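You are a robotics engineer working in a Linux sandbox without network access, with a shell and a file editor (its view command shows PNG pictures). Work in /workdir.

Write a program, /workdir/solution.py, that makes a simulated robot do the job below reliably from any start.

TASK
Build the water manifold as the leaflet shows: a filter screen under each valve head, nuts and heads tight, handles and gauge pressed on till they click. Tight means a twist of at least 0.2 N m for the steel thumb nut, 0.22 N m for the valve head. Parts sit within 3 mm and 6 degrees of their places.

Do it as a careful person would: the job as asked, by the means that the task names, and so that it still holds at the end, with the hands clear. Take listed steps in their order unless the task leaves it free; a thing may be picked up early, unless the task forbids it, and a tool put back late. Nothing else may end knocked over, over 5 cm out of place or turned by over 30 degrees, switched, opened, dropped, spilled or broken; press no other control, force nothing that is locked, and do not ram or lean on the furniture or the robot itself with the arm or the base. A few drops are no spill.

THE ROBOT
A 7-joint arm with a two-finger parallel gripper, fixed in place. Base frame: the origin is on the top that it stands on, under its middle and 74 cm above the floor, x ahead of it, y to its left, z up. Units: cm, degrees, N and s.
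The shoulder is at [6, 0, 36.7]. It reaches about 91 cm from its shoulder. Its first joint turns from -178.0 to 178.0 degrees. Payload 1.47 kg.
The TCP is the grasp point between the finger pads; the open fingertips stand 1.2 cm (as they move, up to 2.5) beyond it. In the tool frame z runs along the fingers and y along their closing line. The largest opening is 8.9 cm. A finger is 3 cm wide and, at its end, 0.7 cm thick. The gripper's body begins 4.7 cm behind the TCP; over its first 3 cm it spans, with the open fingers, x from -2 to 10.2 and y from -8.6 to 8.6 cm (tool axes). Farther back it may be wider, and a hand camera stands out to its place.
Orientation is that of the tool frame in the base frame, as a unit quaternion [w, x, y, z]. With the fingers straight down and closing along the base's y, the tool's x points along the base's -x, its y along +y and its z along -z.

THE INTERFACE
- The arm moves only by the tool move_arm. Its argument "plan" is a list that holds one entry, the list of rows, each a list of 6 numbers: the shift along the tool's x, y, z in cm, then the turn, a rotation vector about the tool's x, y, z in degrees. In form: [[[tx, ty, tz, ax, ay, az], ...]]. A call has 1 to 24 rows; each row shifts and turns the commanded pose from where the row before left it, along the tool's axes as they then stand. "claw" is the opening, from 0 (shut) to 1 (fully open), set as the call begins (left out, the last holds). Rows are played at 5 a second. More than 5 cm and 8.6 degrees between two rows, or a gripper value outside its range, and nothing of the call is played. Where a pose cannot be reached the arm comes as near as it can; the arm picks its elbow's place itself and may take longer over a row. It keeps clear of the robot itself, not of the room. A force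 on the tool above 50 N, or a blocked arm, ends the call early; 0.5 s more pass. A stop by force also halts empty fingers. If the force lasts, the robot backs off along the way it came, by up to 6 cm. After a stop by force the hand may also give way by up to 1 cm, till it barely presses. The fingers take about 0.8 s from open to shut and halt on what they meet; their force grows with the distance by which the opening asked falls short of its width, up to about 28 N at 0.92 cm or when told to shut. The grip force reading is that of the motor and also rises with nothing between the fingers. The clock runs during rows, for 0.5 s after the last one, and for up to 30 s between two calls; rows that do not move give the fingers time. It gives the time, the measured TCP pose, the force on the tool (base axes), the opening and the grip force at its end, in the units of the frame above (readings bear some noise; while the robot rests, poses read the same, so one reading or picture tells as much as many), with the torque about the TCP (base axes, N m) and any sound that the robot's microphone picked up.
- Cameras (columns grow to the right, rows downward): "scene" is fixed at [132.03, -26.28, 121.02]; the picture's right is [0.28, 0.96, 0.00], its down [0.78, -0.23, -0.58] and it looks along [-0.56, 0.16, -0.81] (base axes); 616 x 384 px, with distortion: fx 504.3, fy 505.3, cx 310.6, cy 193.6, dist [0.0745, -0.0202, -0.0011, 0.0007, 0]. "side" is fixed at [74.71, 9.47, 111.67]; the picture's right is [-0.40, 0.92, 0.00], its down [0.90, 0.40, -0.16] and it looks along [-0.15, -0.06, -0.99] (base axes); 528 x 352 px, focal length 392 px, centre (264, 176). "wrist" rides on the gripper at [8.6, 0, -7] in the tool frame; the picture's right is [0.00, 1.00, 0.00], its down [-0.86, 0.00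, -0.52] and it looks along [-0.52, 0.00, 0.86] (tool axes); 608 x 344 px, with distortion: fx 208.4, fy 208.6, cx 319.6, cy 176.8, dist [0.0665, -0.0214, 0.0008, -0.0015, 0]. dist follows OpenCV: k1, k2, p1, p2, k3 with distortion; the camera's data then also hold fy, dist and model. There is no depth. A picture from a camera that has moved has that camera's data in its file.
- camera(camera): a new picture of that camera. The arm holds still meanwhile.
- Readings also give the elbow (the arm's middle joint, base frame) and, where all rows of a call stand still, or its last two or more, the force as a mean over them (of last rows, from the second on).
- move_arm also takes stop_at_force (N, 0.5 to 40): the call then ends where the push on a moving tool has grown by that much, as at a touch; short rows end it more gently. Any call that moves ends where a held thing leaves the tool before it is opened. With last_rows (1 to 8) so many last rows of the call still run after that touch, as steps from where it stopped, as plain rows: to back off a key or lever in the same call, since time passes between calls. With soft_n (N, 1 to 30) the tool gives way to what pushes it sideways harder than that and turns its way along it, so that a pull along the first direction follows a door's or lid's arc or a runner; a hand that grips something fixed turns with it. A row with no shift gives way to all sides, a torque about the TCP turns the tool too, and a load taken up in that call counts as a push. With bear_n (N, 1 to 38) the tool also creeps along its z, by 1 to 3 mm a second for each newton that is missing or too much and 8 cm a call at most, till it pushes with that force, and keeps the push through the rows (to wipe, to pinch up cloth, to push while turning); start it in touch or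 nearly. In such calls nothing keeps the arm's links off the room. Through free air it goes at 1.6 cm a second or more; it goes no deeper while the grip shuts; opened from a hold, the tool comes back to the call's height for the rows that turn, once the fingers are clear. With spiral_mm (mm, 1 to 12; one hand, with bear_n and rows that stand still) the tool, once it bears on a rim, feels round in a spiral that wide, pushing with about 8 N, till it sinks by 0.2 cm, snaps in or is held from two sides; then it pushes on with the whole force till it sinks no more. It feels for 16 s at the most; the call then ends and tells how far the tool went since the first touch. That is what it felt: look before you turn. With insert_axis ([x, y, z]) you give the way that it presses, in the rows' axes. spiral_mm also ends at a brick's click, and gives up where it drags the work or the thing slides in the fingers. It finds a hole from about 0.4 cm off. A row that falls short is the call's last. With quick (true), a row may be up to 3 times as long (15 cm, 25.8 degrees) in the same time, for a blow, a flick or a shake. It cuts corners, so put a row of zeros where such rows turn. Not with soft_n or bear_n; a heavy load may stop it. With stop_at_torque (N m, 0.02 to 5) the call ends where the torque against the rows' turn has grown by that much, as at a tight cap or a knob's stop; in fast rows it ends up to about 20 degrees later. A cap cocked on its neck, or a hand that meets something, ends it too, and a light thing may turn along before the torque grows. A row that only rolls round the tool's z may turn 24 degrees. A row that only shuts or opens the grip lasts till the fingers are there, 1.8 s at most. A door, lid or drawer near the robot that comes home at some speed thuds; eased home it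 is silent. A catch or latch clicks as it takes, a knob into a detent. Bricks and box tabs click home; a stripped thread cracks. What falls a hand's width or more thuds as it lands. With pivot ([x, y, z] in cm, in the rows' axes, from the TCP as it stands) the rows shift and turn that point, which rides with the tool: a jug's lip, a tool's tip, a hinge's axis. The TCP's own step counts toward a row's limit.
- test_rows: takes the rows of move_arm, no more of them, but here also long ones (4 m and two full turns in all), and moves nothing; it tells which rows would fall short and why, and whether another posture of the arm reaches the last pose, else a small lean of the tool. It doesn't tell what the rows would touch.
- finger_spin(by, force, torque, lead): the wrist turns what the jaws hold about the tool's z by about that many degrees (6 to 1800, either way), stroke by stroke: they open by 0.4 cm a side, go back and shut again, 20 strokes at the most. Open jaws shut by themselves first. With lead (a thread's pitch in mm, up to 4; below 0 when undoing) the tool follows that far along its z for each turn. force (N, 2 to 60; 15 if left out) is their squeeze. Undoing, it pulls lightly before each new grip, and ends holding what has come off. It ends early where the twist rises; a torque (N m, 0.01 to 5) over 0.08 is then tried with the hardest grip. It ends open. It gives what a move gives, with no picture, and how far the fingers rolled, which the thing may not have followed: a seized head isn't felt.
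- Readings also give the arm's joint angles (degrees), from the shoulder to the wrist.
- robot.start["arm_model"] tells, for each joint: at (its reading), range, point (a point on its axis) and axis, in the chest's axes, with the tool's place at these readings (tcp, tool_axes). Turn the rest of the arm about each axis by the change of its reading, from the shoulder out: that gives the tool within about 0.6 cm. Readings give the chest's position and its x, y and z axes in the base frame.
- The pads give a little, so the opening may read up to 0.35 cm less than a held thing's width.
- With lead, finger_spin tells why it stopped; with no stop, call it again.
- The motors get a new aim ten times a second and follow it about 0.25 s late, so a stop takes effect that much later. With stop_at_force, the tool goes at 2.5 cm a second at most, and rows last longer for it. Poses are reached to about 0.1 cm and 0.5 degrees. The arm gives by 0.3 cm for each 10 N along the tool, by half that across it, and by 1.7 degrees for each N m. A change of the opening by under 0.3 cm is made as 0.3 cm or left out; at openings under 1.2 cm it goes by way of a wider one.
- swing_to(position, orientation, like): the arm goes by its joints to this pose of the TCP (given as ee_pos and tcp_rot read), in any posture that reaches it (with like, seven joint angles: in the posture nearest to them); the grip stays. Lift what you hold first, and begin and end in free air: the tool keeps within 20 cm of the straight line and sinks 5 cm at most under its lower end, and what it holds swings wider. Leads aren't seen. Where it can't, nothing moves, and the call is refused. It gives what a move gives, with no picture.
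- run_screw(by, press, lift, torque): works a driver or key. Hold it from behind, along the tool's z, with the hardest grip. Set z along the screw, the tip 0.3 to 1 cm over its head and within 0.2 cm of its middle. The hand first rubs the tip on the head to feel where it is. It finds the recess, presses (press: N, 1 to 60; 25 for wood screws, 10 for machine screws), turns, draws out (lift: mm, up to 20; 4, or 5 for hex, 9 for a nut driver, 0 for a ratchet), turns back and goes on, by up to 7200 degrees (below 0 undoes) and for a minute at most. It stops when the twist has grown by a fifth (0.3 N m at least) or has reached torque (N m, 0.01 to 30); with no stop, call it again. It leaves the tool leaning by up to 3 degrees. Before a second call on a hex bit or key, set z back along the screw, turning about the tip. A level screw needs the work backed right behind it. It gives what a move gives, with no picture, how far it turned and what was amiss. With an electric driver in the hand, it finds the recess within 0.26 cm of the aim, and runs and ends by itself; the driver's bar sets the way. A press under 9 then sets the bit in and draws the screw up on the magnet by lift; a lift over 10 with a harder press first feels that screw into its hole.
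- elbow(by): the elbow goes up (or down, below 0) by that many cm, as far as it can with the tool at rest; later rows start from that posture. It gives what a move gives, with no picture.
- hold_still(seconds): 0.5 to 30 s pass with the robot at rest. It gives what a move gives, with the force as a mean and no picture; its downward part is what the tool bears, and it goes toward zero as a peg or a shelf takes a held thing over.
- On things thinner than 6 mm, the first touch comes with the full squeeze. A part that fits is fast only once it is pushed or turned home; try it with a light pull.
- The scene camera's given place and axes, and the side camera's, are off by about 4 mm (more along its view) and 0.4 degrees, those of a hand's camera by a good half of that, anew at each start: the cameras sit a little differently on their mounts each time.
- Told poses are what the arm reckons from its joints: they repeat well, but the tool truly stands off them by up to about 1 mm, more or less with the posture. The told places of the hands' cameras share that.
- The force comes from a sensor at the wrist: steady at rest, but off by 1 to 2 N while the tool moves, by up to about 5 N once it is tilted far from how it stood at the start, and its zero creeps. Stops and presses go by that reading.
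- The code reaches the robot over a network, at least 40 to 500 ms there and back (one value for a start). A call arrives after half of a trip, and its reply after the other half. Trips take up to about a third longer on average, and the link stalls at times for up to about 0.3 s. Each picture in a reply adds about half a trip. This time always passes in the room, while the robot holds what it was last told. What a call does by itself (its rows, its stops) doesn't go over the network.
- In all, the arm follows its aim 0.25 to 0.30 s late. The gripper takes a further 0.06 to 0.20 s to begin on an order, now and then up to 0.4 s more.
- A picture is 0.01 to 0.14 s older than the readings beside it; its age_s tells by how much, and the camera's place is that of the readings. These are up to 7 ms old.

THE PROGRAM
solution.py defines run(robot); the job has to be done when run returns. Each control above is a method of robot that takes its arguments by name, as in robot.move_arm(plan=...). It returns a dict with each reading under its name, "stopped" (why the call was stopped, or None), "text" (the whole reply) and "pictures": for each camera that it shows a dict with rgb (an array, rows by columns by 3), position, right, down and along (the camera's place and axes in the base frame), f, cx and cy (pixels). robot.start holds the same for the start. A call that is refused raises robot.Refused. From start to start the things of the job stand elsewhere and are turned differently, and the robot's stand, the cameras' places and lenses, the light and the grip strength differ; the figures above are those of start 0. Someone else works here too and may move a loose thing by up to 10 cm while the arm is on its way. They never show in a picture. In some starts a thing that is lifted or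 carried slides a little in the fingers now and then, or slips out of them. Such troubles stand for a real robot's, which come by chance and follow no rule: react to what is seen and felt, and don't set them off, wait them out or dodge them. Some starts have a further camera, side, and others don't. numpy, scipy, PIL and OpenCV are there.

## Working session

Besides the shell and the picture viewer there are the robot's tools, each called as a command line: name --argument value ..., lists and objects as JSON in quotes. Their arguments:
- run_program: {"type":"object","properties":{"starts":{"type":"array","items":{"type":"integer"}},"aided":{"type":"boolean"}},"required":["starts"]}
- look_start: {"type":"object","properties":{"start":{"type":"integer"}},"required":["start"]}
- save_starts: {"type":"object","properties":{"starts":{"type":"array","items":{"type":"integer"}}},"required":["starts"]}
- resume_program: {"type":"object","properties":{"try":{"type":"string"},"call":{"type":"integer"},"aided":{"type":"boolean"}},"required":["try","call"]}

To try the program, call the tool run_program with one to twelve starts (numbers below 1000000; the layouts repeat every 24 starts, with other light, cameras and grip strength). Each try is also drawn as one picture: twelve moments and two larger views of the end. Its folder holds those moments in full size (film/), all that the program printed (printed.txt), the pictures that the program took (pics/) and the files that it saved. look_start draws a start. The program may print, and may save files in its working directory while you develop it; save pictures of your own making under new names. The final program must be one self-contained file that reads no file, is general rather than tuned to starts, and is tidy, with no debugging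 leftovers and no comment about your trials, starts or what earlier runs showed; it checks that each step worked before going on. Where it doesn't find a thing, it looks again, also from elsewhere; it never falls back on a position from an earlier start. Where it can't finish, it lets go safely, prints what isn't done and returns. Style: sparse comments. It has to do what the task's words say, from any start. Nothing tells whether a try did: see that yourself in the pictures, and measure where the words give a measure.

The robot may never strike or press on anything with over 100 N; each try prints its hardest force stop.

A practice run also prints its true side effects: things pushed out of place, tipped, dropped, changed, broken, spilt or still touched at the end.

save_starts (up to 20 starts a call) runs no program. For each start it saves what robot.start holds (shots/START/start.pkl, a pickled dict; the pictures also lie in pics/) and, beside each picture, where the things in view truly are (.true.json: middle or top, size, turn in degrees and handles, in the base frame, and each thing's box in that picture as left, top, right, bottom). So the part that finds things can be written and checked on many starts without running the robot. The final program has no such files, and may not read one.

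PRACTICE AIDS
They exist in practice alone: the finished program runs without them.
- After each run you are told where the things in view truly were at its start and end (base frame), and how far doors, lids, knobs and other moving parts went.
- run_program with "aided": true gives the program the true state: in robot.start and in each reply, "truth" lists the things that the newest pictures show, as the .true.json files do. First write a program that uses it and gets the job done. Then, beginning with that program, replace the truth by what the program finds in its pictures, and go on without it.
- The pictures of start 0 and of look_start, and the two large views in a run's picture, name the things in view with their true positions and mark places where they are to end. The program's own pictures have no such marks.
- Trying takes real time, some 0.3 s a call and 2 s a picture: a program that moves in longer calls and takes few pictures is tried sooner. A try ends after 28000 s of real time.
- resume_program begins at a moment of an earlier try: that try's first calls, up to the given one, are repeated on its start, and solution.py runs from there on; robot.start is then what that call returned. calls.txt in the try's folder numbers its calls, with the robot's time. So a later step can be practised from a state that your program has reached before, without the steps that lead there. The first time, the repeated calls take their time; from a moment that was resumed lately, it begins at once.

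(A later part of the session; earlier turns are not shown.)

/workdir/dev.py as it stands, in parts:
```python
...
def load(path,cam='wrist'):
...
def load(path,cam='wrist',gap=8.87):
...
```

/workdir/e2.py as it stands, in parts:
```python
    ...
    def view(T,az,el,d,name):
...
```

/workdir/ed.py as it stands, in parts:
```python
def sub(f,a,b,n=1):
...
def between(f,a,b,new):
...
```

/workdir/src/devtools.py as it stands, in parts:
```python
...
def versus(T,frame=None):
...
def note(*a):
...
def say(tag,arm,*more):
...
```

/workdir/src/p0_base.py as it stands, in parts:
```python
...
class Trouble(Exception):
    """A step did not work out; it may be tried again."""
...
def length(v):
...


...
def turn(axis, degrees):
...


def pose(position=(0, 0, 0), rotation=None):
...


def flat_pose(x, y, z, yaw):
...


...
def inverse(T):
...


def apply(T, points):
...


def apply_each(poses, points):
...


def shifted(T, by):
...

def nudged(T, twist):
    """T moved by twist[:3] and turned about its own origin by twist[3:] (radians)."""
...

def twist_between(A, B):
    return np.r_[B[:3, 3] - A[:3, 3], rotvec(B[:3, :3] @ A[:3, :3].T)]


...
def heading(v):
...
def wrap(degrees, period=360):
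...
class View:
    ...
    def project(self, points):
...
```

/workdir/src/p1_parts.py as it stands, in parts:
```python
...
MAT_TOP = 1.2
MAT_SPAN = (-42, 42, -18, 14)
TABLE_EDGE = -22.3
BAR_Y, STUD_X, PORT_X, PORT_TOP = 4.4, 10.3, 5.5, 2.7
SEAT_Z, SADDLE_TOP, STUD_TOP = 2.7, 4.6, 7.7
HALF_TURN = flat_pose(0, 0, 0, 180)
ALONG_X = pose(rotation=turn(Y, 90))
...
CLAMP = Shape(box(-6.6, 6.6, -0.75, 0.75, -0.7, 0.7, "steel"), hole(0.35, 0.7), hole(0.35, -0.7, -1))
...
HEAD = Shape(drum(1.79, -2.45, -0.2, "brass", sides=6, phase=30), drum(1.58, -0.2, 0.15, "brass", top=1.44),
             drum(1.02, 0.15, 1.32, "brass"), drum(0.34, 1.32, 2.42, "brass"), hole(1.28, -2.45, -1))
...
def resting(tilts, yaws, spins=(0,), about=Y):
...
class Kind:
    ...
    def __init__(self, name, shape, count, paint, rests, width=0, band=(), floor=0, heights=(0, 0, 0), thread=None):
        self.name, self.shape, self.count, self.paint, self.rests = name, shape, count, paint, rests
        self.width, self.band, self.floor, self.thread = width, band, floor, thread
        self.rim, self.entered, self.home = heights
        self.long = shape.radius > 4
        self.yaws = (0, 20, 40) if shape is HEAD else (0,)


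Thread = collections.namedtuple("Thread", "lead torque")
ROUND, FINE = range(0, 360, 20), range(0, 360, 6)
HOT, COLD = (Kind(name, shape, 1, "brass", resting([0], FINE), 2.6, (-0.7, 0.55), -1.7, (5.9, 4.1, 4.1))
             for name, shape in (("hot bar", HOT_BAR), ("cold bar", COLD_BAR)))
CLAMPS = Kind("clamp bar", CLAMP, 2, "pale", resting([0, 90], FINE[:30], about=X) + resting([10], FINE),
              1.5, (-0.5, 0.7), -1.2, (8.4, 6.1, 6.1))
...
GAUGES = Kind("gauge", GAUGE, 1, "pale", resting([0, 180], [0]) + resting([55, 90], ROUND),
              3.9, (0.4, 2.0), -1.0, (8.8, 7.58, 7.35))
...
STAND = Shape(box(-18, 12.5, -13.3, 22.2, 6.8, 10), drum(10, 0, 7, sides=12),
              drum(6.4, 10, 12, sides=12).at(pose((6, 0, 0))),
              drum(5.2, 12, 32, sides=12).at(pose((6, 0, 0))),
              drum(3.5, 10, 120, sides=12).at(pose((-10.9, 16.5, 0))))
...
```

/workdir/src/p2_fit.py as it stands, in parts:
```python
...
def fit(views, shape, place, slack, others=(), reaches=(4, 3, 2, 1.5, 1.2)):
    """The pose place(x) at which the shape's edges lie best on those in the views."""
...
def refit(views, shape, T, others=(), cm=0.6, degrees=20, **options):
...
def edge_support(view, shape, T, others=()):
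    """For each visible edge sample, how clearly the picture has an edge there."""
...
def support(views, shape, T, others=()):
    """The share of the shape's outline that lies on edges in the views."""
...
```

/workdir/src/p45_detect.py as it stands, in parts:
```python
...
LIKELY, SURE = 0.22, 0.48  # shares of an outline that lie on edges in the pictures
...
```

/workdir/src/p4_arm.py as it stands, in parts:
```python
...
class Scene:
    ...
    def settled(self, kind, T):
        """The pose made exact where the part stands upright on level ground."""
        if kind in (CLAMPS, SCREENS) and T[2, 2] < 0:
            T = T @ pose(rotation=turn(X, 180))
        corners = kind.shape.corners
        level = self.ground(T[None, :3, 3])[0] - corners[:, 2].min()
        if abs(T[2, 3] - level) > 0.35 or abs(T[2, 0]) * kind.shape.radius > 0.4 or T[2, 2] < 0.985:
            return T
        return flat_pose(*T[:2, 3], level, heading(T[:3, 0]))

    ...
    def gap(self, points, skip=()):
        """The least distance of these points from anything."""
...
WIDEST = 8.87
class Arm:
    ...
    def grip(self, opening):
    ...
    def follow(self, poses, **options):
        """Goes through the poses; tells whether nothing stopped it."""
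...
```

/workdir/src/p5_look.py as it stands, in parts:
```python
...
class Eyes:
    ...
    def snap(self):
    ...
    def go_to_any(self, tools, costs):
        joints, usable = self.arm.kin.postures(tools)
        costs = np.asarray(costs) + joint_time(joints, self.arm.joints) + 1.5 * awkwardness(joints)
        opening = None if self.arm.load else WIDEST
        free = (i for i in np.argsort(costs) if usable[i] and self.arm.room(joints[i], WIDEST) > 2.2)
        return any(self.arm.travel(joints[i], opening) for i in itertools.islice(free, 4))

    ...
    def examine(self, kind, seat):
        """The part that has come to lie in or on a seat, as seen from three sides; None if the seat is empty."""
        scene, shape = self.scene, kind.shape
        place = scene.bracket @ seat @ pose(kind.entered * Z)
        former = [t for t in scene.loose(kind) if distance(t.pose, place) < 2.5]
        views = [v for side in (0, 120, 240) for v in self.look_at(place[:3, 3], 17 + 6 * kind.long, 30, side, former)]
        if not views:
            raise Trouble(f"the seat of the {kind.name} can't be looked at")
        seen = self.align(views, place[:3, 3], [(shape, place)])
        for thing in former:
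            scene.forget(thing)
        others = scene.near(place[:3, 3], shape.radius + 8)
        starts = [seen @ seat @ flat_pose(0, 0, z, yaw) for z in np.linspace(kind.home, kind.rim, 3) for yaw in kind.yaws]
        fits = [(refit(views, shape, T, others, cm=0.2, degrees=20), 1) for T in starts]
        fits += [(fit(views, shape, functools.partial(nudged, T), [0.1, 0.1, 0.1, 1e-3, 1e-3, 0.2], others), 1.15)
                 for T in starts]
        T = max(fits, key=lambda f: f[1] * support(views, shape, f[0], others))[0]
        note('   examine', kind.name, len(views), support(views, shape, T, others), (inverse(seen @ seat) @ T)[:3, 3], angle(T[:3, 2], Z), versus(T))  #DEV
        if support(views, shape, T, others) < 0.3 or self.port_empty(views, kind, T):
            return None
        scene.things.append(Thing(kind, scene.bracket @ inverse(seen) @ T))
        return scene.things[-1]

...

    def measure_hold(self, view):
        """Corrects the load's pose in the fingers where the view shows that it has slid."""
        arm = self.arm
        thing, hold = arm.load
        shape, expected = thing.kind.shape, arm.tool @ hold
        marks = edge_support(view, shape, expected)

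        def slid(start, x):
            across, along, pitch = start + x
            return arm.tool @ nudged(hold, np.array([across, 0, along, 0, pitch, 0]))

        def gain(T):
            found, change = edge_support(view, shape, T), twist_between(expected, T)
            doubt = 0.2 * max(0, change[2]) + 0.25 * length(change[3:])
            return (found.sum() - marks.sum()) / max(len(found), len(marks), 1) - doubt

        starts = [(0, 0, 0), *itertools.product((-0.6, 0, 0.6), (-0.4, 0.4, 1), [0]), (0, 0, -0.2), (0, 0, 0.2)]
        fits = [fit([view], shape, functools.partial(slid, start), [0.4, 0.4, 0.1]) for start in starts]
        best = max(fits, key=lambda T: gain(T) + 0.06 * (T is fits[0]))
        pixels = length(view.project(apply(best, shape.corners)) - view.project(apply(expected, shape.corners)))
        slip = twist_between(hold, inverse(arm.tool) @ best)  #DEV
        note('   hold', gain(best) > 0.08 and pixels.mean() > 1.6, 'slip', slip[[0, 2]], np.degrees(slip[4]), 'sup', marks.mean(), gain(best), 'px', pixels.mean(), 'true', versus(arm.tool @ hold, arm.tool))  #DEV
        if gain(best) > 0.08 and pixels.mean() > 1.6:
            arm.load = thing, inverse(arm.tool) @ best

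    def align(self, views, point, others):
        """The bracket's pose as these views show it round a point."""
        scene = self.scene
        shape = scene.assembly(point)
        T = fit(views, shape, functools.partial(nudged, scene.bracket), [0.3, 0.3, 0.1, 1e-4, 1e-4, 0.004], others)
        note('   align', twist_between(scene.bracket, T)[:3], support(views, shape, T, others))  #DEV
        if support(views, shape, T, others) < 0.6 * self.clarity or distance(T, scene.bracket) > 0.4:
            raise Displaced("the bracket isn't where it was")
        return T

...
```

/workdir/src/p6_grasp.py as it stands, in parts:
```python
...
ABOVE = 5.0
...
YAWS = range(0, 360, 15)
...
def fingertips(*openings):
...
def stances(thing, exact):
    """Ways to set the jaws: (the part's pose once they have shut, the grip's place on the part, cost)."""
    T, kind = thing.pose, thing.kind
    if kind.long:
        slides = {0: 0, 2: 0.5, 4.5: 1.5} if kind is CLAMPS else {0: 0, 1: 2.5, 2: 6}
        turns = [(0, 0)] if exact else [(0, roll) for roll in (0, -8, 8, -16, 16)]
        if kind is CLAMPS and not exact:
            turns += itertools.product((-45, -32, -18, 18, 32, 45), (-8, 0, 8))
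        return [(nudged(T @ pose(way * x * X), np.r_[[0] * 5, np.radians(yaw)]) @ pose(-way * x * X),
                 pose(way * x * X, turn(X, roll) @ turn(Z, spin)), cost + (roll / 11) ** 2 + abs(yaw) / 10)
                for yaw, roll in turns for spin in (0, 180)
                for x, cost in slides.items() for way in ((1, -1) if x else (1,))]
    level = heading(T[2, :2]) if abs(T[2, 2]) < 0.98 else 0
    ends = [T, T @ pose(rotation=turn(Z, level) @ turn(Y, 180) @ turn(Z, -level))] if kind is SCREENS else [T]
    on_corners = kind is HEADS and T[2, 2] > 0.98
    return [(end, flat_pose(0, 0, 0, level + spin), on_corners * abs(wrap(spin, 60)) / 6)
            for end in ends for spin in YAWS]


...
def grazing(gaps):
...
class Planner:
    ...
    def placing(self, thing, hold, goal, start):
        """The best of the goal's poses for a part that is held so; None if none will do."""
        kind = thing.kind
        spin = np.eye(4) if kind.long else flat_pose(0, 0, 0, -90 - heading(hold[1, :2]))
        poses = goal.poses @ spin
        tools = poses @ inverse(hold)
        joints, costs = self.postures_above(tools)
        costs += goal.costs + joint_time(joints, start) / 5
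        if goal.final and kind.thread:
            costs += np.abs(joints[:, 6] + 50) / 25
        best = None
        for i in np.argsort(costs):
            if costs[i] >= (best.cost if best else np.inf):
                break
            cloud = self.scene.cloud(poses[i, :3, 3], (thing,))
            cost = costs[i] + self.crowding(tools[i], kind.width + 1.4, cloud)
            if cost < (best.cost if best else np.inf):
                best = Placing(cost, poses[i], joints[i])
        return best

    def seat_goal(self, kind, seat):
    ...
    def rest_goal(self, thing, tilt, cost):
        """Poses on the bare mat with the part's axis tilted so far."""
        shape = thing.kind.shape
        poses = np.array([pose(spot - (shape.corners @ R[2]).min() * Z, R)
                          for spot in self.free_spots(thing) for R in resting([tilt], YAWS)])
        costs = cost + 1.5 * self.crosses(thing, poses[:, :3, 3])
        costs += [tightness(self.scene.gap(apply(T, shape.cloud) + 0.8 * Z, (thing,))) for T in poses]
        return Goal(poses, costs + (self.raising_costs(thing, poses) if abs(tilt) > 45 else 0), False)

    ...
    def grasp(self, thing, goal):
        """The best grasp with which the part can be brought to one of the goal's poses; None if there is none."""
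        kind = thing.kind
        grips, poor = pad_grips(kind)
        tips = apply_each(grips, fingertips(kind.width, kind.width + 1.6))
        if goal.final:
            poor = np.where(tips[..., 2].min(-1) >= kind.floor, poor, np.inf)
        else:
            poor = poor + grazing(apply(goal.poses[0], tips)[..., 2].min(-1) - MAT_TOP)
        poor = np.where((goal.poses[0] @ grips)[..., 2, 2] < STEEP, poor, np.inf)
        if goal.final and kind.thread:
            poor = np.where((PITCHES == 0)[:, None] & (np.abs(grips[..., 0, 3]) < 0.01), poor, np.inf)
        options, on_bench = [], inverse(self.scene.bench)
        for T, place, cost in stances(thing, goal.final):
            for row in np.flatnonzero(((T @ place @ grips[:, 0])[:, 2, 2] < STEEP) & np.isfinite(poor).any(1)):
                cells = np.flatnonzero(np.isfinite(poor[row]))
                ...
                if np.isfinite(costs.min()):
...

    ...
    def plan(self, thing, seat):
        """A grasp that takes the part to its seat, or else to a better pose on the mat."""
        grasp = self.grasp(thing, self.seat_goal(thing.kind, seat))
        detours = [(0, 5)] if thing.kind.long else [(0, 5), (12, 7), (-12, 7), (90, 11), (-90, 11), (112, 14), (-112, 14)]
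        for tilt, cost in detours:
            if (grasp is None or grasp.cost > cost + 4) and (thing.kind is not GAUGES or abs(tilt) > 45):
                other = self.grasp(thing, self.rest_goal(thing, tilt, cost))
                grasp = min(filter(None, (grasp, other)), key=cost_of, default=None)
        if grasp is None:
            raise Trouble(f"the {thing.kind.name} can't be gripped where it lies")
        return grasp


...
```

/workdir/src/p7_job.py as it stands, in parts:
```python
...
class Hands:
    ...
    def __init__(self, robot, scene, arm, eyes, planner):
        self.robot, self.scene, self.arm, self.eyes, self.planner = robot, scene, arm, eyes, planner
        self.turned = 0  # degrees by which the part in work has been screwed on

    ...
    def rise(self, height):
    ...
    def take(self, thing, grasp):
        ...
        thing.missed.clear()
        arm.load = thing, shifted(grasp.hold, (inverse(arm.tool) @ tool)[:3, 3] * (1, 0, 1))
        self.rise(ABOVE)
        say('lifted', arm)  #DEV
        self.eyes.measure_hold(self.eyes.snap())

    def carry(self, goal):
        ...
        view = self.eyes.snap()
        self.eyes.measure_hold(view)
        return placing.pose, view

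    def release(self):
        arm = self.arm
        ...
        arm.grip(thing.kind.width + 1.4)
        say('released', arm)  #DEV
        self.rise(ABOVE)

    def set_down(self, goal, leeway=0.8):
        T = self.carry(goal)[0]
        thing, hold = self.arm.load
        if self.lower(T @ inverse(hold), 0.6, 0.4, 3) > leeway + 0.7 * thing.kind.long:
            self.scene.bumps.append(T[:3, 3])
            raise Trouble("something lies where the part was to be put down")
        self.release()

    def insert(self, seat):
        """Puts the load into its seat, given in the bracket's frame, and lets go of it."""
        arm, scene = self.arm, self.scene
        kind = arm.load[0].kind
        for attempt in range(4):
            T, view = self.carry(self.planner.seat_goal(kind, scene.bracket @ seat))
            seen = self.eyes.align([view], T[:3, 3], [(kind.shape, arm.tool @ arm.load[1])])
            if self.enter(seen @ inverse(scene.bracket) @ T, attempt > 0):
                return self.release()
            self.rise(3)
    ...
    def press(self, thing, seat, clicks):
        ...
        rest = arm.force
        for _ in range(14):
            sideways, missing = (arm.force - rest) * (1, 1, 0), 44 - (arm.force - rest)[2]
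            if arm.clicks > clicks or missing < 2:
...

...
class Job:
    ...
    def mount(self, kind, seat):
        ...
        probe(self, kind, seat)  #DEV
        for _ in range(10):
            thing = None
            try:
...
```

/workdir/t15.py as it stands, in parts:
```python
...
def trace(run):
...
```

```bash
cd /workdir && grep "travel fails" runs/028_start76/log.txt | sed 's/  */ /g' | cut -c70-400; cat > tmp/s.py <<'EOF'
import pickle,numpy as np
np.set_printoptions(suppress=True,linewidth=200)
f=open('runs/028_start76/trace.pkl','rb')
try:
  while 1:
    n,name,k,r=pickle.load(f)
    if 't' in r and 522<r['t']<600: print(n,name,len(k['plan'][0]) if 'plan' in k else np.round(k.get('like',0)),r['t'],r['ee_pos'],r['joint angles'],r['force'],(r['stopped'] or '')[:150])
except EOFError: pass
c=pickle.load(open('runs/028_start76/ck05.pkl','rb'))
for n,T,f in c['things']:
    if 'nut' in n or 'screen' in n: print(n,T[:3,3].round(1),T[2,2].round(2),f)
EOF
python tmp/s.py; python v_hold.py 028_start59 "[66,67]" 1
```

```text
[50.0, -300.0] [-128.6 -9.9 -5.6 120.6 -7.5 108.6 123.8] [-137. -13. -0. 148. -5. 86. 127.] t 576.1 B [31.22 53.32 37.84] F [5.9, 1.4, 0.2] gap 8.88 stopped in row 5: the arm was blocked (forearm on something outside)
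100.0, -240.0] [-114.2 0. -0.1 85.8 -8.7 127.6 68.4] [ -35. -10. -0. 150. -0. 93. -147.] t 581.3 B [20.73 59.44 51.67] F [2.2, 1.6, -1.5] gap 8.88 stopped in row 11: the force on the tool passed its limit at 63 N (the readings are from after the stop)
220.0, -120.0] [-68. -2.6 31.1 116.6 1.5 113.1 -48. ] [ 3. -0. 0. 134. 4. 102. -106.] t 587.3 B [ 1.63 25.25 36.81] F [2.6, 1.4, -0.7] gap 8.88 
149 move_arm 5 522.8 [37.17, 9.68, 14.73] [20.5, -5.3, -3.6, 158.0, 0.7, 27.4, 109.9] [-0.1, 0.1, -0.1] 
151 move_arm 18 528.9 [14.11, -33.33, 33.26] [-31.1, 17.4, -61.7, 107.1, 22.1, 108.1, -69.4] [0.9, 2.4, -0.3] 
152 move_arm 2 530.3 [10.6, -33.98, 33.43] [-39.7, 19.9, -60.5, 105.1, 23.3, 111.1, -81.7] [0.9, 2.9, -0.2] 
153 swing_to [-111.   17.    0.  107.   16.  107. -100.] 533.0 [1.06, -33.03, 29.92] [-111.1, 16.6, -0.1, 107.3, 16.5, 106.5, -100.2] [0.2, 3.2, 0.3] 
154 move_arm 1 534.3 [1.07, -33.04, 29.91] [-111.0, 16.6, -0.2, 107.3, 16.6, 106.5, -100.2] [0.4, 3.1, 0.4] 
155 move_arm 6 536.5 [2.82, -22.08, 13.75] [-109.5, 19.2, -3.0, 136.4, 15.2, 76.6, -110.8] [0.2, 3.1, 0.4] 
157 move_arm 2 538.8 [2.7, -22.09, 13.67] [-109.7, 19.3, -3.2, 136.5, 15.4, 76.4, -110.8] [0.3, 3.0, 0.3] 
159 move_arm 2 541.4 [2.8, -22.19, 13.65] [-109.6, 19.4, -3.1, 136.3, 15.5, 76.5, -110.7] [0.3, 3.1, 0.4] 
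161 move_arm 2 543.8 [2.78, -22.11, 13.77] [-109.5, 18.8, -3.0, 136.8, 15.3, 76.2, -111.0] [0.0, 3.1, 0.3] 
163 move_arm 20 550.4 [27.56, -10.47, 27.37] [-62.8, -22.1, 42.7, 142.3, 2.2, 82.8, -108.3] [1.3, 0.0, -0.4] 
164 swing_to [-16. -18.  -0. 166.  -8.  62. -92.] 552.6 [19.62, -6.73, 16.12] [-16.3, -18.3, 0.2, 166.4, -8.4, 61.7, -91.5] [1.6, 0.3, -0.4] 
165 move_arm 1 554.0 [19.66, -6.76, 16.15] [-16.5, -18.2, 0.2, 166.2, -8.3, 61.8, -91.8] [1.4, -0.1, -0.5] 
166 move_arm 2 555.5 [19.32, -6.61, 15.74] [-16.4, -18.8, 0.2, 167.5, -8.5, 60.6, -91.9] [1.4, -0.1, -0.2] 
168 move_arm 24 562.4 [12.37, -25.51, 37.68] [-48.4, -13.3, -18.2, 122.3, -9.8, 105.1, -1.1] [1.9, 1.4, -0.6] 
169 move_arm 12 565.8 [-0.85, -25.35, 38.65] [-66.9, -11.6, -28.8, 118.9, -9.7, 109.3, 54.4] [1.5, 1.9, -0.7] 
170 swing_to [-106.   -9.    0.  118.   -7.  110.   64.] 567.8 [-4.28, -24.14, 38.94] [-102.7, -9.5, -3.3, 118.1, -7.0, 109.6, 64.7] [1.3, 2.3, -0.2] 
171 move_arm 1 569.0 [-4.27, -24.14, 38.95] [-102.6, -9.6, -3.4, 118.2, -7.1, 109.6, 64.6] [1.3, 2.3, -0.3] 
172 move_arm 7 571.5 [-10.28, -20.21, 39.65] [-110.9, -8.7, -10.8, 116.4, -7.1, 112.3, 95.9] [1.0, 2.2, -0.1] 
173 swing_to [-131.   -8.    0.  115.   -6.  113.  109.] 573.0 [-12.89, -17.99, 40.07] [-126.7, -8.2, -2.6, 115.6, -7.2, 113.1, 110.1] [4.4, -0.8, 2.5] 
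174 move_arm 1 574.3 [-12.88, -17.98, 40.05] [-126.6, -8.2, -2.6, 115.6, -7.3, 113.0, 110.1] [4.4, -0.9, 2.0] 
175 move_arm 7 576.1 [-14.05, -15.75, 37.84] [-128.6, -9.9, -5.6, 120.6, -7.5, 108.6, 123.8] [5.9, 1.4, 0.2] stopped in row 5: the arm was blocked (forearm on something outside); the commanded pose is now the measured one
176 move_arm 4 578.0 [-13.06, -17.78, 39.84] [-125.5, -7.4, -5.6, 115.2, -5.9, 113.4, 109.5] [3.5, 1.6, -2.0] 
177 move_arm 24 581.3 [-10.36, -27.32, 51.67] [-114.2, 0.0, -0.1, 85.8, -8.7, 127.6, 68.4] [2.2, 1.6, -1.5] stopped in row 11: the force on the tool passed its limit at 63 N (the readings are from after the stop); the commanded pose is now the measured one
178 move_arm 24 587.3 [26.73, -14.73, 36.81] [-68.0, -2.6, 31.1, 116.6, 1.5, 113.1, -48.0] [2.6, 1.4, -0.7] 
179 move_arm 24 593.3 [1.66, -24.01, 32.01] [-92.3, 1.2, -7.5, 122.2, -0.4, 107.3, 64.7] [1.3, 2.9, -0.2] 
180 move_arm 19 598.2 [-6.95, -7.8, 19.24] [-112.3, 1.6, -34.8, 148.2, -0.6, 82.9, 144.9] [-0.8, 2.8, 0.7] 
filter screen [31.7 13.9  2.5] 1.0 False
filter screen [27.6 26.3  2.5] 1.0 False
filter screen [36.8 20.5  2.5] 1.0 False
thumb nut [ 6.5 -9.7  1.3] 0.0 False
filter screen [16.9 24.5  2.6] 1.0 False
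thumb nut [37.2  9.8  7.7] 1.0 True
```

View /workdir/tmp/a.png

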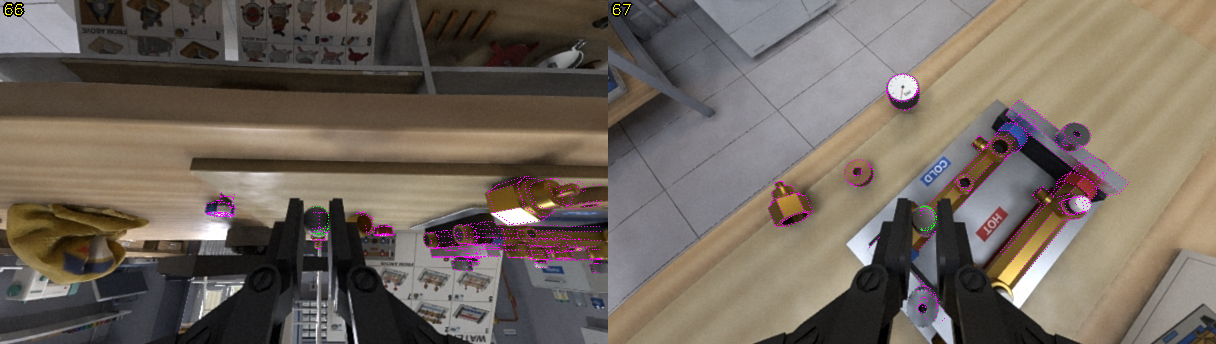

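```bash
cd /workdir && ls runs/028_start76/film runs/028_start76/pics | head -30; cat > tmp/s.py <<'EOF'
import pickle,cv2,numpy as np
ims=[]
for i in (55,56,57,58):
    d=pickle.load(open('runs/028_start76/w%03d.pkl'%i,'rb')); ims.append(cv2.imdecode(d['png'],1)[...,::-1]); print(i,d['tool'][:3,3].round(),d['joints'])
s=[cv2.resize(cv2.imread('shots/%d/pics/000_scene.png'%k),(608,344)) for k in (4,10)]
cv2.imwrite('tmp/a.png',np.vstack([np.hstack(s),np.hstack(ims[2:])]))
EOF
ls shots/4/pics; python tmp/s.py
```

```text
runs/028_start76/film:
00_0s.png
01_43s.png
02_110s.png
03_190s.png
04_275s.png
05_424s.png
06_645s.png
07_940s.png
08_1274s.png
09_1618s.png
10_1907s.png
11_2128s.png

runs/028_start76/pics:
000_scene.json
000_scene.png
000_side.json
000_side.png
000_wrist.json
000_wrist.png
004_wrist.json
004_wrist.png
007_wrist.json
007_wrist.png
009_wrist.json
009_wrist.png
012_wrist.json
012_wrist.png
015_wrist.json
000_scene.json
000_scene.png
000_scene.true.json
000_side.json
000_side.png
000_side.true.json
000_wrist.json
000_wrist.png
000_wrist.true.json
55 [  3. -22.  14.] [-109.5   18.8   -3.   136.8   15.3   76.2 -111. ]
56 [19. -7. 16.] [-16.4 -18.8   0.2 167.5  -8.5  60.6 -91.9]
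57 [-7. -8. 19.] [-112.3    1.6  -34.8  148.2   -0.6   82.9  144.9]
58 [  1. -22.  15.] [-86.8  15.2 -11.5 136.   -1.8  76.9 133.6]
```

View /workdir/runs/028_start76/film.png

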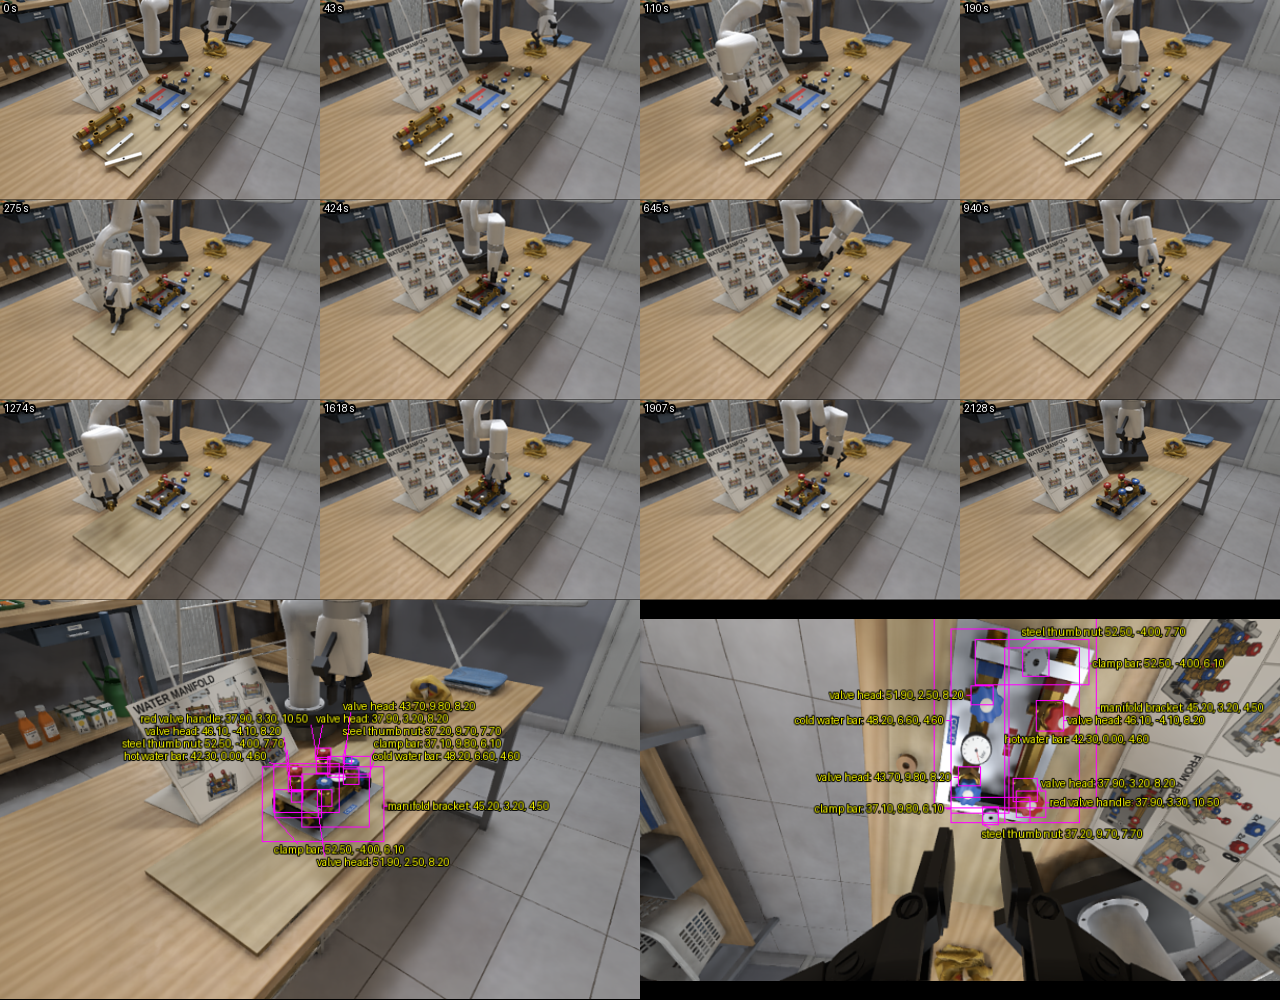

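```bash
cd /workdir && cat src/p45_detect.py
```

```text
# ---------------------------------------------------------------- finding the loose parts

LIKELY, SURE = 0.22, 0.48  # shares of an outline that lie on edges in the pictures
Match = collections.namedtuple("Match", "merit support kind pose")
NOTHING = Match(0, 0, None, None)
merit = operator.attrgetter("merit")
DOUBT = {"steel": 0.3, "white": 0.35, "brown": 0.3}


def paint_match(colours, paint):
    """How well log colours, taken relative to the mat's, agree with a paint: 0 to 1."""
    r, g, b = np.moveaxis(colours, -1, 0)
    if paint == "red":
        return ramp(r - g - np.maximum(g - b, 0), 0.25, 0.5)
    if paint == "blue":
        return ramp(b - r, 0.6, 0.85)
    if paint == "brass":
        return ramp(g - b, 0.14, 0.3)
    if paint == "brown":
        return ramp(r - g, 0.09, 0.15) * ramp(g - r, -0.45, -0.3)
    if paint == "black":
        return ramp(-g, 0.5, 0.9) * ramp(b - g, -0.2, -0.05)
    if paint == "hole":
        return ramp(-g, 0.3, 0.9)
    pale = ramp(b - r, 0.1, 0.2) * ramp(r - b, -0.85, -0.6)
    if paint == "mesh":
        return ramp(0.3 * pale - g, 0.15, 0.5) * ramp(b - g, -0.2, -0.05)
    if paint == "steel":
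        return np.maximum(pale, 0.6 * ramp(-g, 0.2, 0.7) * ramp(b - g, -0.2, -0.05)) * ramp(g, -1.6, -1.2)
    return pale * (ramp(g, -0.45, -0.2) if paint == "white" else ramp(g, -1.4, -1))


class Sighting:
    """A view, with those of its pixels set aside that known things explain."""

    def __init__(self, view, scene):
        self.view, self.colours = view, mat_colours(view, scene.bench)
        self.free = view.clear.copy()
        self.wooden = np.ones_like(self.free)
        coarse = level_grid(np.arange(0.5, view.size[0], 2), np.arange(0.5, view.size[1], 2), 0)[..., :2]
        beneath = apply(inverse(scene.bench), view.on_level(coarse, 0))[:, 1].reshape(coarse.shape[:2])
        self.wooden[cv2.resize(beneath, view.size) < TABLE_EDGE + 0.25] = 0
        for shape, T in scene.furniture() + scene.bodies():
            self.explain(shape, T)

    def explain(self, shape, T):
        covered = np.zeros_like(self.free)
        for solid in shape.solids:
            self.view.fill(covered, apply(T, solid.corners), 1 if solid is BRACKET.solids[0] else 2)
        covered = cv2.dilate(covered, np.ones((5, 5), np.uint8))
        self.wooden[covered > 0] = 0
        self.free[covered > 1] = 0

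    def evidence(self, points, paints):
        """For each paint: how well the pixels at these points match it, and whether they can tell."""
        pixels = self.view.project(points)
        colours, free, wooden = (sample(image, pixels) for image in (self.colours, self.free, self.wooden))
        return [(paint_match(colours, p), free if p in ("red", "blue", "brass", "hole") else free * wooden)
                for p in paints]

    def worth(self, point, radius):
        """How much this view tells about a place."""
        pixels = self.view.project(point + level_grid(*[np.linspace(-0.6, 0.6, 5) * radius] * 2, 0))
        steep = unit(self.view.eye - point)[2]
        return sample(self.free, pixels).mean() * ramp(steep, 0.4, 0.7) / np.linalg.norm(self.view.eye - point)


def likely_spots(sightings, scene, kind):
    """Places where the kind's paint shows in most views, the likeliest first."""
    grid = apply(scene.bench, level_grid(np.arange(-70, 64, 0.5), np.arange(TABLE_EDGE - 1, 36, 0.5), 0))
    grid[..., 2] = scene.ground(grid)
    heat = 0
    for rise in (1.3, min(np.ptp(kind.shape.corners[:, 2]), 4)):
        total, weight = 0, 0.3
        for sighting in sightings:
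            (match, telling), = sighting.evidence(grid + rise * Z, [kind.paint])
            share = telling * np.minimum(30 / np.linalg.norm(sighting.view.eye - grid, axis=2), 1.2) ** 4
            total, weight = total + share * match, weight + share
        heat = np.maximum(heat, (total / weight) ** 2)
    blur = min(kind.shape.radius, 5) * 0.7
    heat = ndimage.gaussian_filter(heat, blur) - 0.7 * ndimage.gaussian_filter(heat, 2.5 * blur)
    peaks = (heat == ndimage.maximum_filter(heat, int(3 * blur) | 1)) & (heat > 0.02)
    return grid[peaks][np.argsort(-heat[peaks])]


class Patch:
    """The best views of one place, laid flat on a level through it, to match painted outlines against."""

    def __init__(self, sightings, kind, spot, span):
        self.shape, self.centre = kind.shape, spot + 1.2 * Z
        self.step = np.clip(self.shape.radius / 12, 0.14, 0.4)
        self.half = int((self.shape.radius + 2) / self.step)
        self.span = int(span / self.step)
        self.paints = list(dict.fromkeys(s.colour for s in self.shape.solids))
        marks = self.step * np.arange(-self.half - self.span, self.half + self.span + 1)
        worth = [s.worth(self.centre, self.shape.radius) for s in sightings]
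        self.sightings = [sightings[i] for i in np.argsort(worth)[:-5:-1] if worth[i] > 0.3 * max(worth)]
        self.views, self.maps = [s.view for s in self.sightings], []
        doubts = [DOUBT.get(p, 0.5) for p in self.paints] + [0]
        for sighting in self.sightings:
            found = sighting.evidence(self.centre + level_grid(marks, marks, 0), self.paints + [kind.paint])
            layers = [(match - doubt) * telling for (match, telling), doubt in zip(found, doubts)]
            self.maps.append(np.float32(np.dstack(layers) * unit(sighting.view.eye - self.centre)[2]))

    def template(self, eye, T):
        canvas = np.zeros((2 * self.half + 1, 2 * self.half + 1, len(self.paints) + 1), np.float32)
        layers = np.eye(canvas.shape[2])
        facing = np.sign((eye - T[:3, 3]) @ T[:3, 2])
        hulls = []
        for solid in sorted(self.shape.solids, key=lambda s: (s.corners[:, 2] * facing).max()):
            rays = apply(T, solid.corners) - eye
            flat = (eye + rays * (self.centre[2] - eye[2]) / rays[:, 2:] - T[:3, 3])[:, :2]
            hulls.append((cv2.convexHull(np.int32((flat / self.step + self.half) * 8 + 0.5)), solid.colour))
        cv2.polylines(canvas, [h for h, _ in hulls], True, -0.5 * layers[-1], 5, shift=3)
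        for hull, paint in hulls:
            cv2.fillConvexPoly(canvas, hull, layers[self.paints.index(paint)] * (1 + 3 * (paint == "hole")), shift=3)
        return canvas

    def scores(self, T):
        """The area that the pose explains, less the area that speaks against it, for each level shift."""
        total = sum(cv2.matchTemplate(m, self.template(v.eye, T), cv2.TM_CCORR) for v, m in zip(self.views, self.maps))
        return total * self.step ** 2 / len(self.views)

    def best_shift(self, T):
        _, score, _, cell = cv2.minMaxLoc(self.scores(T))
        return score, shifted(T, np.r_[(np.array(cell) - self.span) * self.step, 0])

    def score(self, T):
        cell = (T[:2, 3] - self.centre[:2]) / self.step + self.span
        return sample(self.scores(T), cell[None, None]).item()


def holes_shown(sightings, shape, T):
    """Above 0 where the holes that should be in sight look dark, below 0 where they don't."""
    holes = np.array([s.corners.mean(0) for s in shape.solids if s.colour == "hole"]).reshape(-1, 3)
    total = 0
    for sighting in sightings if len(holes) else ():
        eye = apply(inverse(T), sighting.view.eye)
        (dark, telling), = sighting.evidence(apply(T, holes)[None], ["hole"])
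        total += np.sum((dark - 0.4) * telling * ~shape.hides(eye, holes)) * ramp(abs(unit(eye)[2]), 0.3, 0.6)
    return np.clip(total / len(sightings), -0.4, 0.4)


def recognise(sightings, scene, kind, spot, guesses=()):
    """The likeliest pose of a part of this kind near a spot."""
    shape = kind.shape
    for span in ([shape.radius, 1.6] if kind.long else [shape.radius]):
        patch = Patch(sightings, kind, spot, span)
        if not patch.views:
            return NOTHING
        levels = np.unique(scene.ground(spot + level_grid(*[np.linspace(-1, 1, 3) * min(shape.radius + 0.5, 4)] * 2, 0)))
        trials = [patch.best_shift(pose((*spot[:2], level - (shape.corners @ R[2]).min()), R))
                  for R in kind.rests for level in levels]
        trials.sort(key=lambda t: -t[0])
        spot = np.r_[trials[0][1][:2, 3], spot[2]]
    others = scene.near(spot, shape.radius + 3)

    def rated(T, odds):
        edges = support(patch.views, shape, T, others)
        afloat = scene.gap(apply(T, shape.cloud))
        odds *= np.exp(2 * holes_shown(patch.sightings, shape, T)) / (1 + (afloat / 0.6) ** 2)
        return Match(odds * patch.score(T) * edges ** 3, edges, kind, T)

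    def settled(T):
        level = fit(patch.views, shape, functools.partial(nudged, T), [0.6, 0.6, 0.2, 1e-3, 1e-3, 0.4], others,
                    reaches=(3, 2, 1.5))
        free = refit(patch.views, shape, level, others, reaches=(2.5, 1.5, 1.2))
        return max(rated(level, 1.25), rated(free, 1), key=merit)

    best, begun = max([NOTHING, *map(settled, guesses)], key=merit), []
    for score, T in trials:
        alike = [S for S in begun if np.allclose(S[2], T[2], atol=0.01)]
        sure = best.support > SURE
        if score <= 0.3 * trials[0][0] or len(begun) >= (5 if sure or best.support < LIKELY else 12):
            break
        if len(alike) < (2 if sure else 8) and all(angle(T[:3, 2], S[:3, 2]) > 30 for S in alike):
            begun.append(T)
            best = max(best, settled(T), key=merit)
    tilt = 8 if kind.long else 18
    for axis, degrees in ((Y, tilt), (Y, -tilt), (X, tilt), (X, -tilt), (Z, 1.4 * tilt)):
        if best.support > LIKELY and (best.support < SURE or len(levels) > 1):
            best = max(best, settled(best.pose @ pose(rotation=turn(axis, degrees))), key=merit)
    return best


def find_missing(views, scene, families=FAMILIES, least=LIKELY, tries=8):
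    """Adds to the scene those parts that it lacks and the views show."""
    families = [f for f in families if any(len(scene.of(k)) < k.count for k in f)]
    sightings = [Sighting(v, scene) for v in views if families]
    for family in families:
        tried = {}
        while wanted := [k for k in family if len(scene.of(k)) < k.count]:
            best = NOTHING
            for spot in likely_spots(sightings, scene, wanted[0])[:tries]:
                if tuple(spot) not in tried:
                    tried[tuple(spot)] = [recognise(sightings, scene, k, spot) for k in wanted]
                best = max(best, *(m for m in tried[tuple(spot)] if m.kind in wanted), NOTHING, key=merit)
                if best.support > SURE:
                    break
            if best.support < least:
                break
            scene.things.append(Thing(best.kind, best.pose))
            scene.things[-1].info = best.merit, best.support, []  #DEV
            for sighting in sightings:
                sighting.explain(best.kind.shape, best.pose)
            tried = {s: m for s, m in tried.items() if length(s - best.pose[:3, 3]) > 3 * best.kind.shape.radius}
```

```bash
cd /workdir && cp -r src tmp/src_028 && cat > tmp/e.py <<'EOF'
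from ed import *
f='p1_parts.py'
sub(f,"""        self.yaws = (0, 20, 40) if shape is HEAD else (0,)
""","""        self.yaws = (0, 20, 40) if shape is HEAD else (0,)
        self.faces = (0, 90, -90) if shape is CLAMP else (0, -45, -90) if self.long else (0,)

    def face(self, T):
        \"\"\"The roll that goes with the face on which a bar in this pose lies; 0 where it is the right way up.\"\"\"
        return min(self.faces, key=lambda face: abs(wrap(roll_of(T) - face, 180 if self.shape is CLAMP else 360)))
""")
f='p0_base.py'
sub(f,"""def twist_between(A, B):""","""def rolled(degrees):
    return pose(rotation=turn(X, degrees))


def roll_of(T):
    return np.degrees(np.arctan2(T[2, 1], T[2, 2]))


def twist_between(A, B):""")
f='p4_arm.py'
sub(f,"T = T @ pose(rotation=turn(X, 180))","T = T @ rolled(180)")
f='p45_detect.py'
sub(f,"""    peaks = (heat == ndimage.maximum_filter(heat, int(3 * blur) | 1)) & (heat > 0.02)
""","""    peaks = (heat == ndimage.maximum_filter(heat, int(3 * blur) | 1)) & (heat > 0.02) & (STAND.gap(grid + 8 * Z) > 0)
""")
sub(f,"""    tilt = 8 if kind.long else 18
""","""    if kind is CLAMPS and best.kind:
        best = max(best, settled(best.pose @ rolled(90 * (not kind.face(best.pose)) - roll_of(best.pose))), key=merit)
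    elif kind.long and 0.12 < best.support < SURE:
        upright = best.pose @ rolled(-roll_of(best.pose))
        for T, roll in itertools.product((upright, upright @ HALF_TURN), (*kind.faces, ON_OUTLETS)):
            best = max(best, settled(T @ rolled(roll)), key=merit)
    tilt = 8 if kind.long else 18
""")
f='p1_parts.py'
sub(f,"""HALF_TURN = flat""","""ON_OUTLETS = 28  # the roll of a bar that leans on its side outlets
HALF_TURN = flat""")
sub(f,"""TABLE_EDGE = -22.3
""","""TABLE_EDGE, TABLE_BACK = -22.3, 46
""")
f='p5_look.py'
sub(f,"""        opening = None if self.arm.load else WIDEST
""","""        if self.scene.bench is not None:
            hand = apply_each(inverse(self.scene.bench) @ tools, np.outer((0, -24), Z))
            usable &= hand[..., 1].max(1) < TABLE_BACK - 6
        opening = None if self.arm.load else WIDEST
""")
between(f,"    def measure_hold","    def align",'''    def measure_hold(self, view, taken):
        """Corrects the load's pose in the fingers where the view shows that it has slid since it was taken."""
        arm = self.arm
        thing, hold = arm.load
        shape, expected = thing.kind.shape, arm.tool @ hold
        marks = edge_support(view, shape, expected)

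        def slid(start, x):
            across, along, pitch = start + x
            return arm.tool @ nudged(hold, np.array([across, 0, along, 0, pitch, 0]))

        def doubt(T):
            slide = twist_between(arm.tool @ taken, T)
            return 0.08 * length(slide[:3]) ** 2 + 0.15 * max(0, slide[2]) + 0.25 * length(slide[3:])

        def gain(T):
            found = edge_support(view, shape, T)
            return (found.sum() - marks.sum()) / max(len(found), len(marks), 1) + doubt(expected) - doubt(T)

        starts = [(0, 0, 0), twist_between(hold, taken)[::2], (0, 0, -0.2), (0, 0, 0.2),
                  *itertools.product((-0.6, 0, 0.6), (-0.4, 0.4, 1), [0])]
        fits = [fit([view], shape, functools.partial(slid, start), [0.4, 0.4, 0.1]) for start in starts]
        best = max(fits, key=lambda T: gain(T) + 0.04 * (T is fits[0]))
        pixels = length(view.project(apply(best, shape.corners)) - view.project(apply(expected, shape.corners)))
        slip = twist_between(hold, inverse(arm.tool) @ best)  #DEV
        note('   hold', gain(best) > 0.08 and pixels.mean() > 1.6, 'slip', slip[[0, 2]], np.degrees(slip[4]), 'sup', marks.mean(), gain(best), 'px', pixels.mean(), 'true', versus(arm.tool @ hold, arm.tool))  #DEV
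        if gain(best) > 0.08 and pixels.mean() > 1.6:
            arm.load = thing, inverse(arm.tool) @ best

''')
sub(f,"""        T = max(fits, key=lambda f: f[1] * support(views, shape, f[0], others))[0]
""","""        caught = [seen @ seat @ flat_pose(0, 0, kind.rim - 0.4, side) @ pose(0.3 * X, turn(Y, 27))
                  for side in range(0, 360, 60) if not kind.long]
        fits += [(refit(views, shape, T, others, cm=0.3, degrees=20), 0.9) for T in caught]
        T = max(fits, key=lambda f: f[1] * support(views, shape, f[0], others))[0]
""")
f='p6_grasp.py'
sub(f,"""        slides = {0: 0, 2: 0.5, 4.5: 1.5} if kind is CLAMPS else {0: 0, 1: 2.5, 2: 6}
""","""        face = kind.face(T)
        slides = {0: 0, 2: 0.5, 4.5: 1.5} if kind is CLAMPS else {2.6: 0} if face else {0: 0, 1: 2.5, 2: 6}
""")
sub(f,"pose(way * x * X, turn(X, roll) @ turn(Z, spin))","pose(way * x * X, turn(X, roll - face) @ turn(Z, spin))")
sub(f,"""        \"\"\"Poses on the bare mat with the part's axis tilted so far.\"\"\"
        shape = thing.kind.shape
""","""        \"\"\"Poses on the bare mat with the part's axis tilted so far; a bar keeps the face that it lay on.\"\"\"
        shape = thing.kind.shape
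        rests = resting([tilt], YAWS) @ turn(X, thing.kind.face(thing.pose))
""")
sub(f,"for R in resting([tilt], YAWS)])","for R in rests])")
sub(f,"""        if goal.final:
            poor = np.where(tips""","""        placed = goal.poses[0] @ rolled(-kind.face(thing.pose))
        if goal.final:
            poor = np.where(tips""")
sub(f,"grazing(apply(goal.poses[0], tips)","grazing(apply(placed, tips)")
sub(f,"np.where((goal.poses[0] @ grips)","np.where((placed @ grips)")
sub(f,"""        grasp = self.grasp(thing, self.seat_goal(thing.kind, seat))
        detours = [(0, 5)] if thing.kind.long else [(0, 5), (12, 7), (-12, 7), (90, 11), (-90, 11), (112, 14), (-112, 14)]
        for tilt, cost in detours:
            if (grasp is None or grasp.cost > cost + 4) and (thing.kind is not GAUGES or abs(tilt) > 45):
""","""        kind = thing.kind
        grasp = None if kind.face(thing.pose) else self.grasp(thing, self.seat_goal(kind, seat))
        detours = {0: 5} if kind.long else {0: 5, 12: 7, -12: 7, 90: 11, -90: 11, 112: 14, -112: 14}
        for tilt, cost in detours.items():
            if (grasp is None or grasp.cost > cost + 4) and (kind is not GAUGES or abs(tilt) > 45):
""")
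sub(f,"""f"the {thing.kind.name} can't be gripped""","""f"the {kind.name} can't be gripped""")
f='p7_job.py'
sub(f,"""        self.turned = 0  # degrees""","""        self.taken = None  # the load's pose in the fingers when they shut
        self.turned = 0  # degrees""")
sub(f,"""        arm.load = thing, shifted(grasp.hold, (inverse(arm.tool) @ tool)[:3, 3] * (1, 0, 1))
""","""        self.taken = shifted(grasp.hold, (inverse(arm.tool) @ tool)[:3, 3] * (1, 0, 1))
        arm.load = thing, self.taken
""")
sub(f,"measure_hold(self.eyes.snap())","measure_hold(self.eyes.snap(), self.taken)")
sub(f,"measure_hold(view)","measure_hold(view, self.taken)")
sub(f,"""        say('released', arm)  #DEV
        self.rise(ABOVE)
""","""        say('released', arm)  #DEV
        if face:
            self.tip_over(thing, face)
        self.rise(ABOVE)

    def tip_over(self, thing, face):
        \"\"\"With one fingertip, rolls the bar that lies between the jaws onto its next face.\"\"\"
        arm, kind = self.arm, thing.kind
        way, edge = np.sign(face), abs(kind.faces[1]) / 2
        height = -apply(rolled(face), kind.shape.corners)[:, 2].min()
        level = flat_pose(*thing.pose[:2, 3], MAT_TOP + height, heading(thing.pose[:3, 0]))
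        arm.grip(kind.width + 3)
        tips = apply(inverse(level) @ arm.tool, fingertips(arm.opening)[::2])
        tip = min(tips[way * tips[:, 1] < 0], key=operator.itemgetter(2))
        pivot = np.array([tip[0], way * height * np.tan(np.radians(edge)), -height])
        touch = np.array([tip[0], -way * kind.width / 2, 0.15])
        arc = [pivot + turn(X, -way * a) @ (touch - pivot) for a in np.linspace(0, edge + 13, 10)]
        arm.follow([shifted(arm.tool, level[:3, :3] @ (point - tip)) for point in arc], stop_at_force=12)
        say('tipped', arm)  #DEV
""")
sub(f,"    def release(self):","    def release(self, face=0):")
sub(f,"""            raise Trouble("something lies where the part was to be put down")
        self.release()
""","""            raise Trouble("something lies where the part was to be put down")
        self.release(thing.kind.face(T))
""")
sub(f,"        for _ in range(10):\n            thing = None","        for _ in range(14):\n            thing = None")
EOF
PYTHONPATH=. python tmp/e.py && ./mk.sh; sed -n 1,40p t_gap.py
```

```text
from v_hold import *
np.set_printoptions(suppress=True,linewidth=200,precision=1)
def world(run,ck=0):
    c=pickle.load(open('runs/%s/ck%02d.pkl'%(run,ck),'rb')); sc=Scene(); sc.bench,sc.bracket,sc.leaflet=c['bench'],c['bracket'],c['leaflet']
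    for n,T,f in c['things']: sc.things.append(Thing(K[n],T)); sc.things[-1].fitted=f
    class R: start=c['start']
    return sc,Arm(R,sc)
def world_at(run,i):
    sc,arm=world(run); d=getv(run,i).d; sc.things=[]; sc.bracket=d['bracket']
    for n,T,f in d['things']: sc.things.append(Thing(K[n],T)); sc.things[-1].fitted=f
    arm.joints,arm.tool,arm.opening=d['joints'],d['tool'],d['gap']
    if d['load']: arm.load=sc.things[d['load'][0]],d['load'][1]
    return sc,arm
if __name__=='__main__':
  for r in sorted(glob.glob('runs/01[78]_*')):
    run=r[5:]; sc,arm=world(run); G=[]
    for i,f in enumerate(sorted(glob.glob(r+'/w*.pkl'))):
        d=pickle.load(open(f,'rb')); q=d['joints']; q0=arm.kin.postures(d['tool'])[0][0]
        e,e0=arm.kin.forward(q)[1][0,3],arm.kin.forward(q0)[1][0,3]
        G.append((sc.arm_gaps(*arm.kin.links(q))[0],sc.arm_gaps(*arm.kin.links(q0))[0],e0[2]-e[2],i,q,q0))
    print(run,'sag pct',np.percentile([g[2] for g in G],[50,75,90,97,100]))
    for g in sorted(G,key=lambda g:g[0])[:3]:
        if g[0]<2.5: print('    ',np.array(g[:3]),*g[3:])
```

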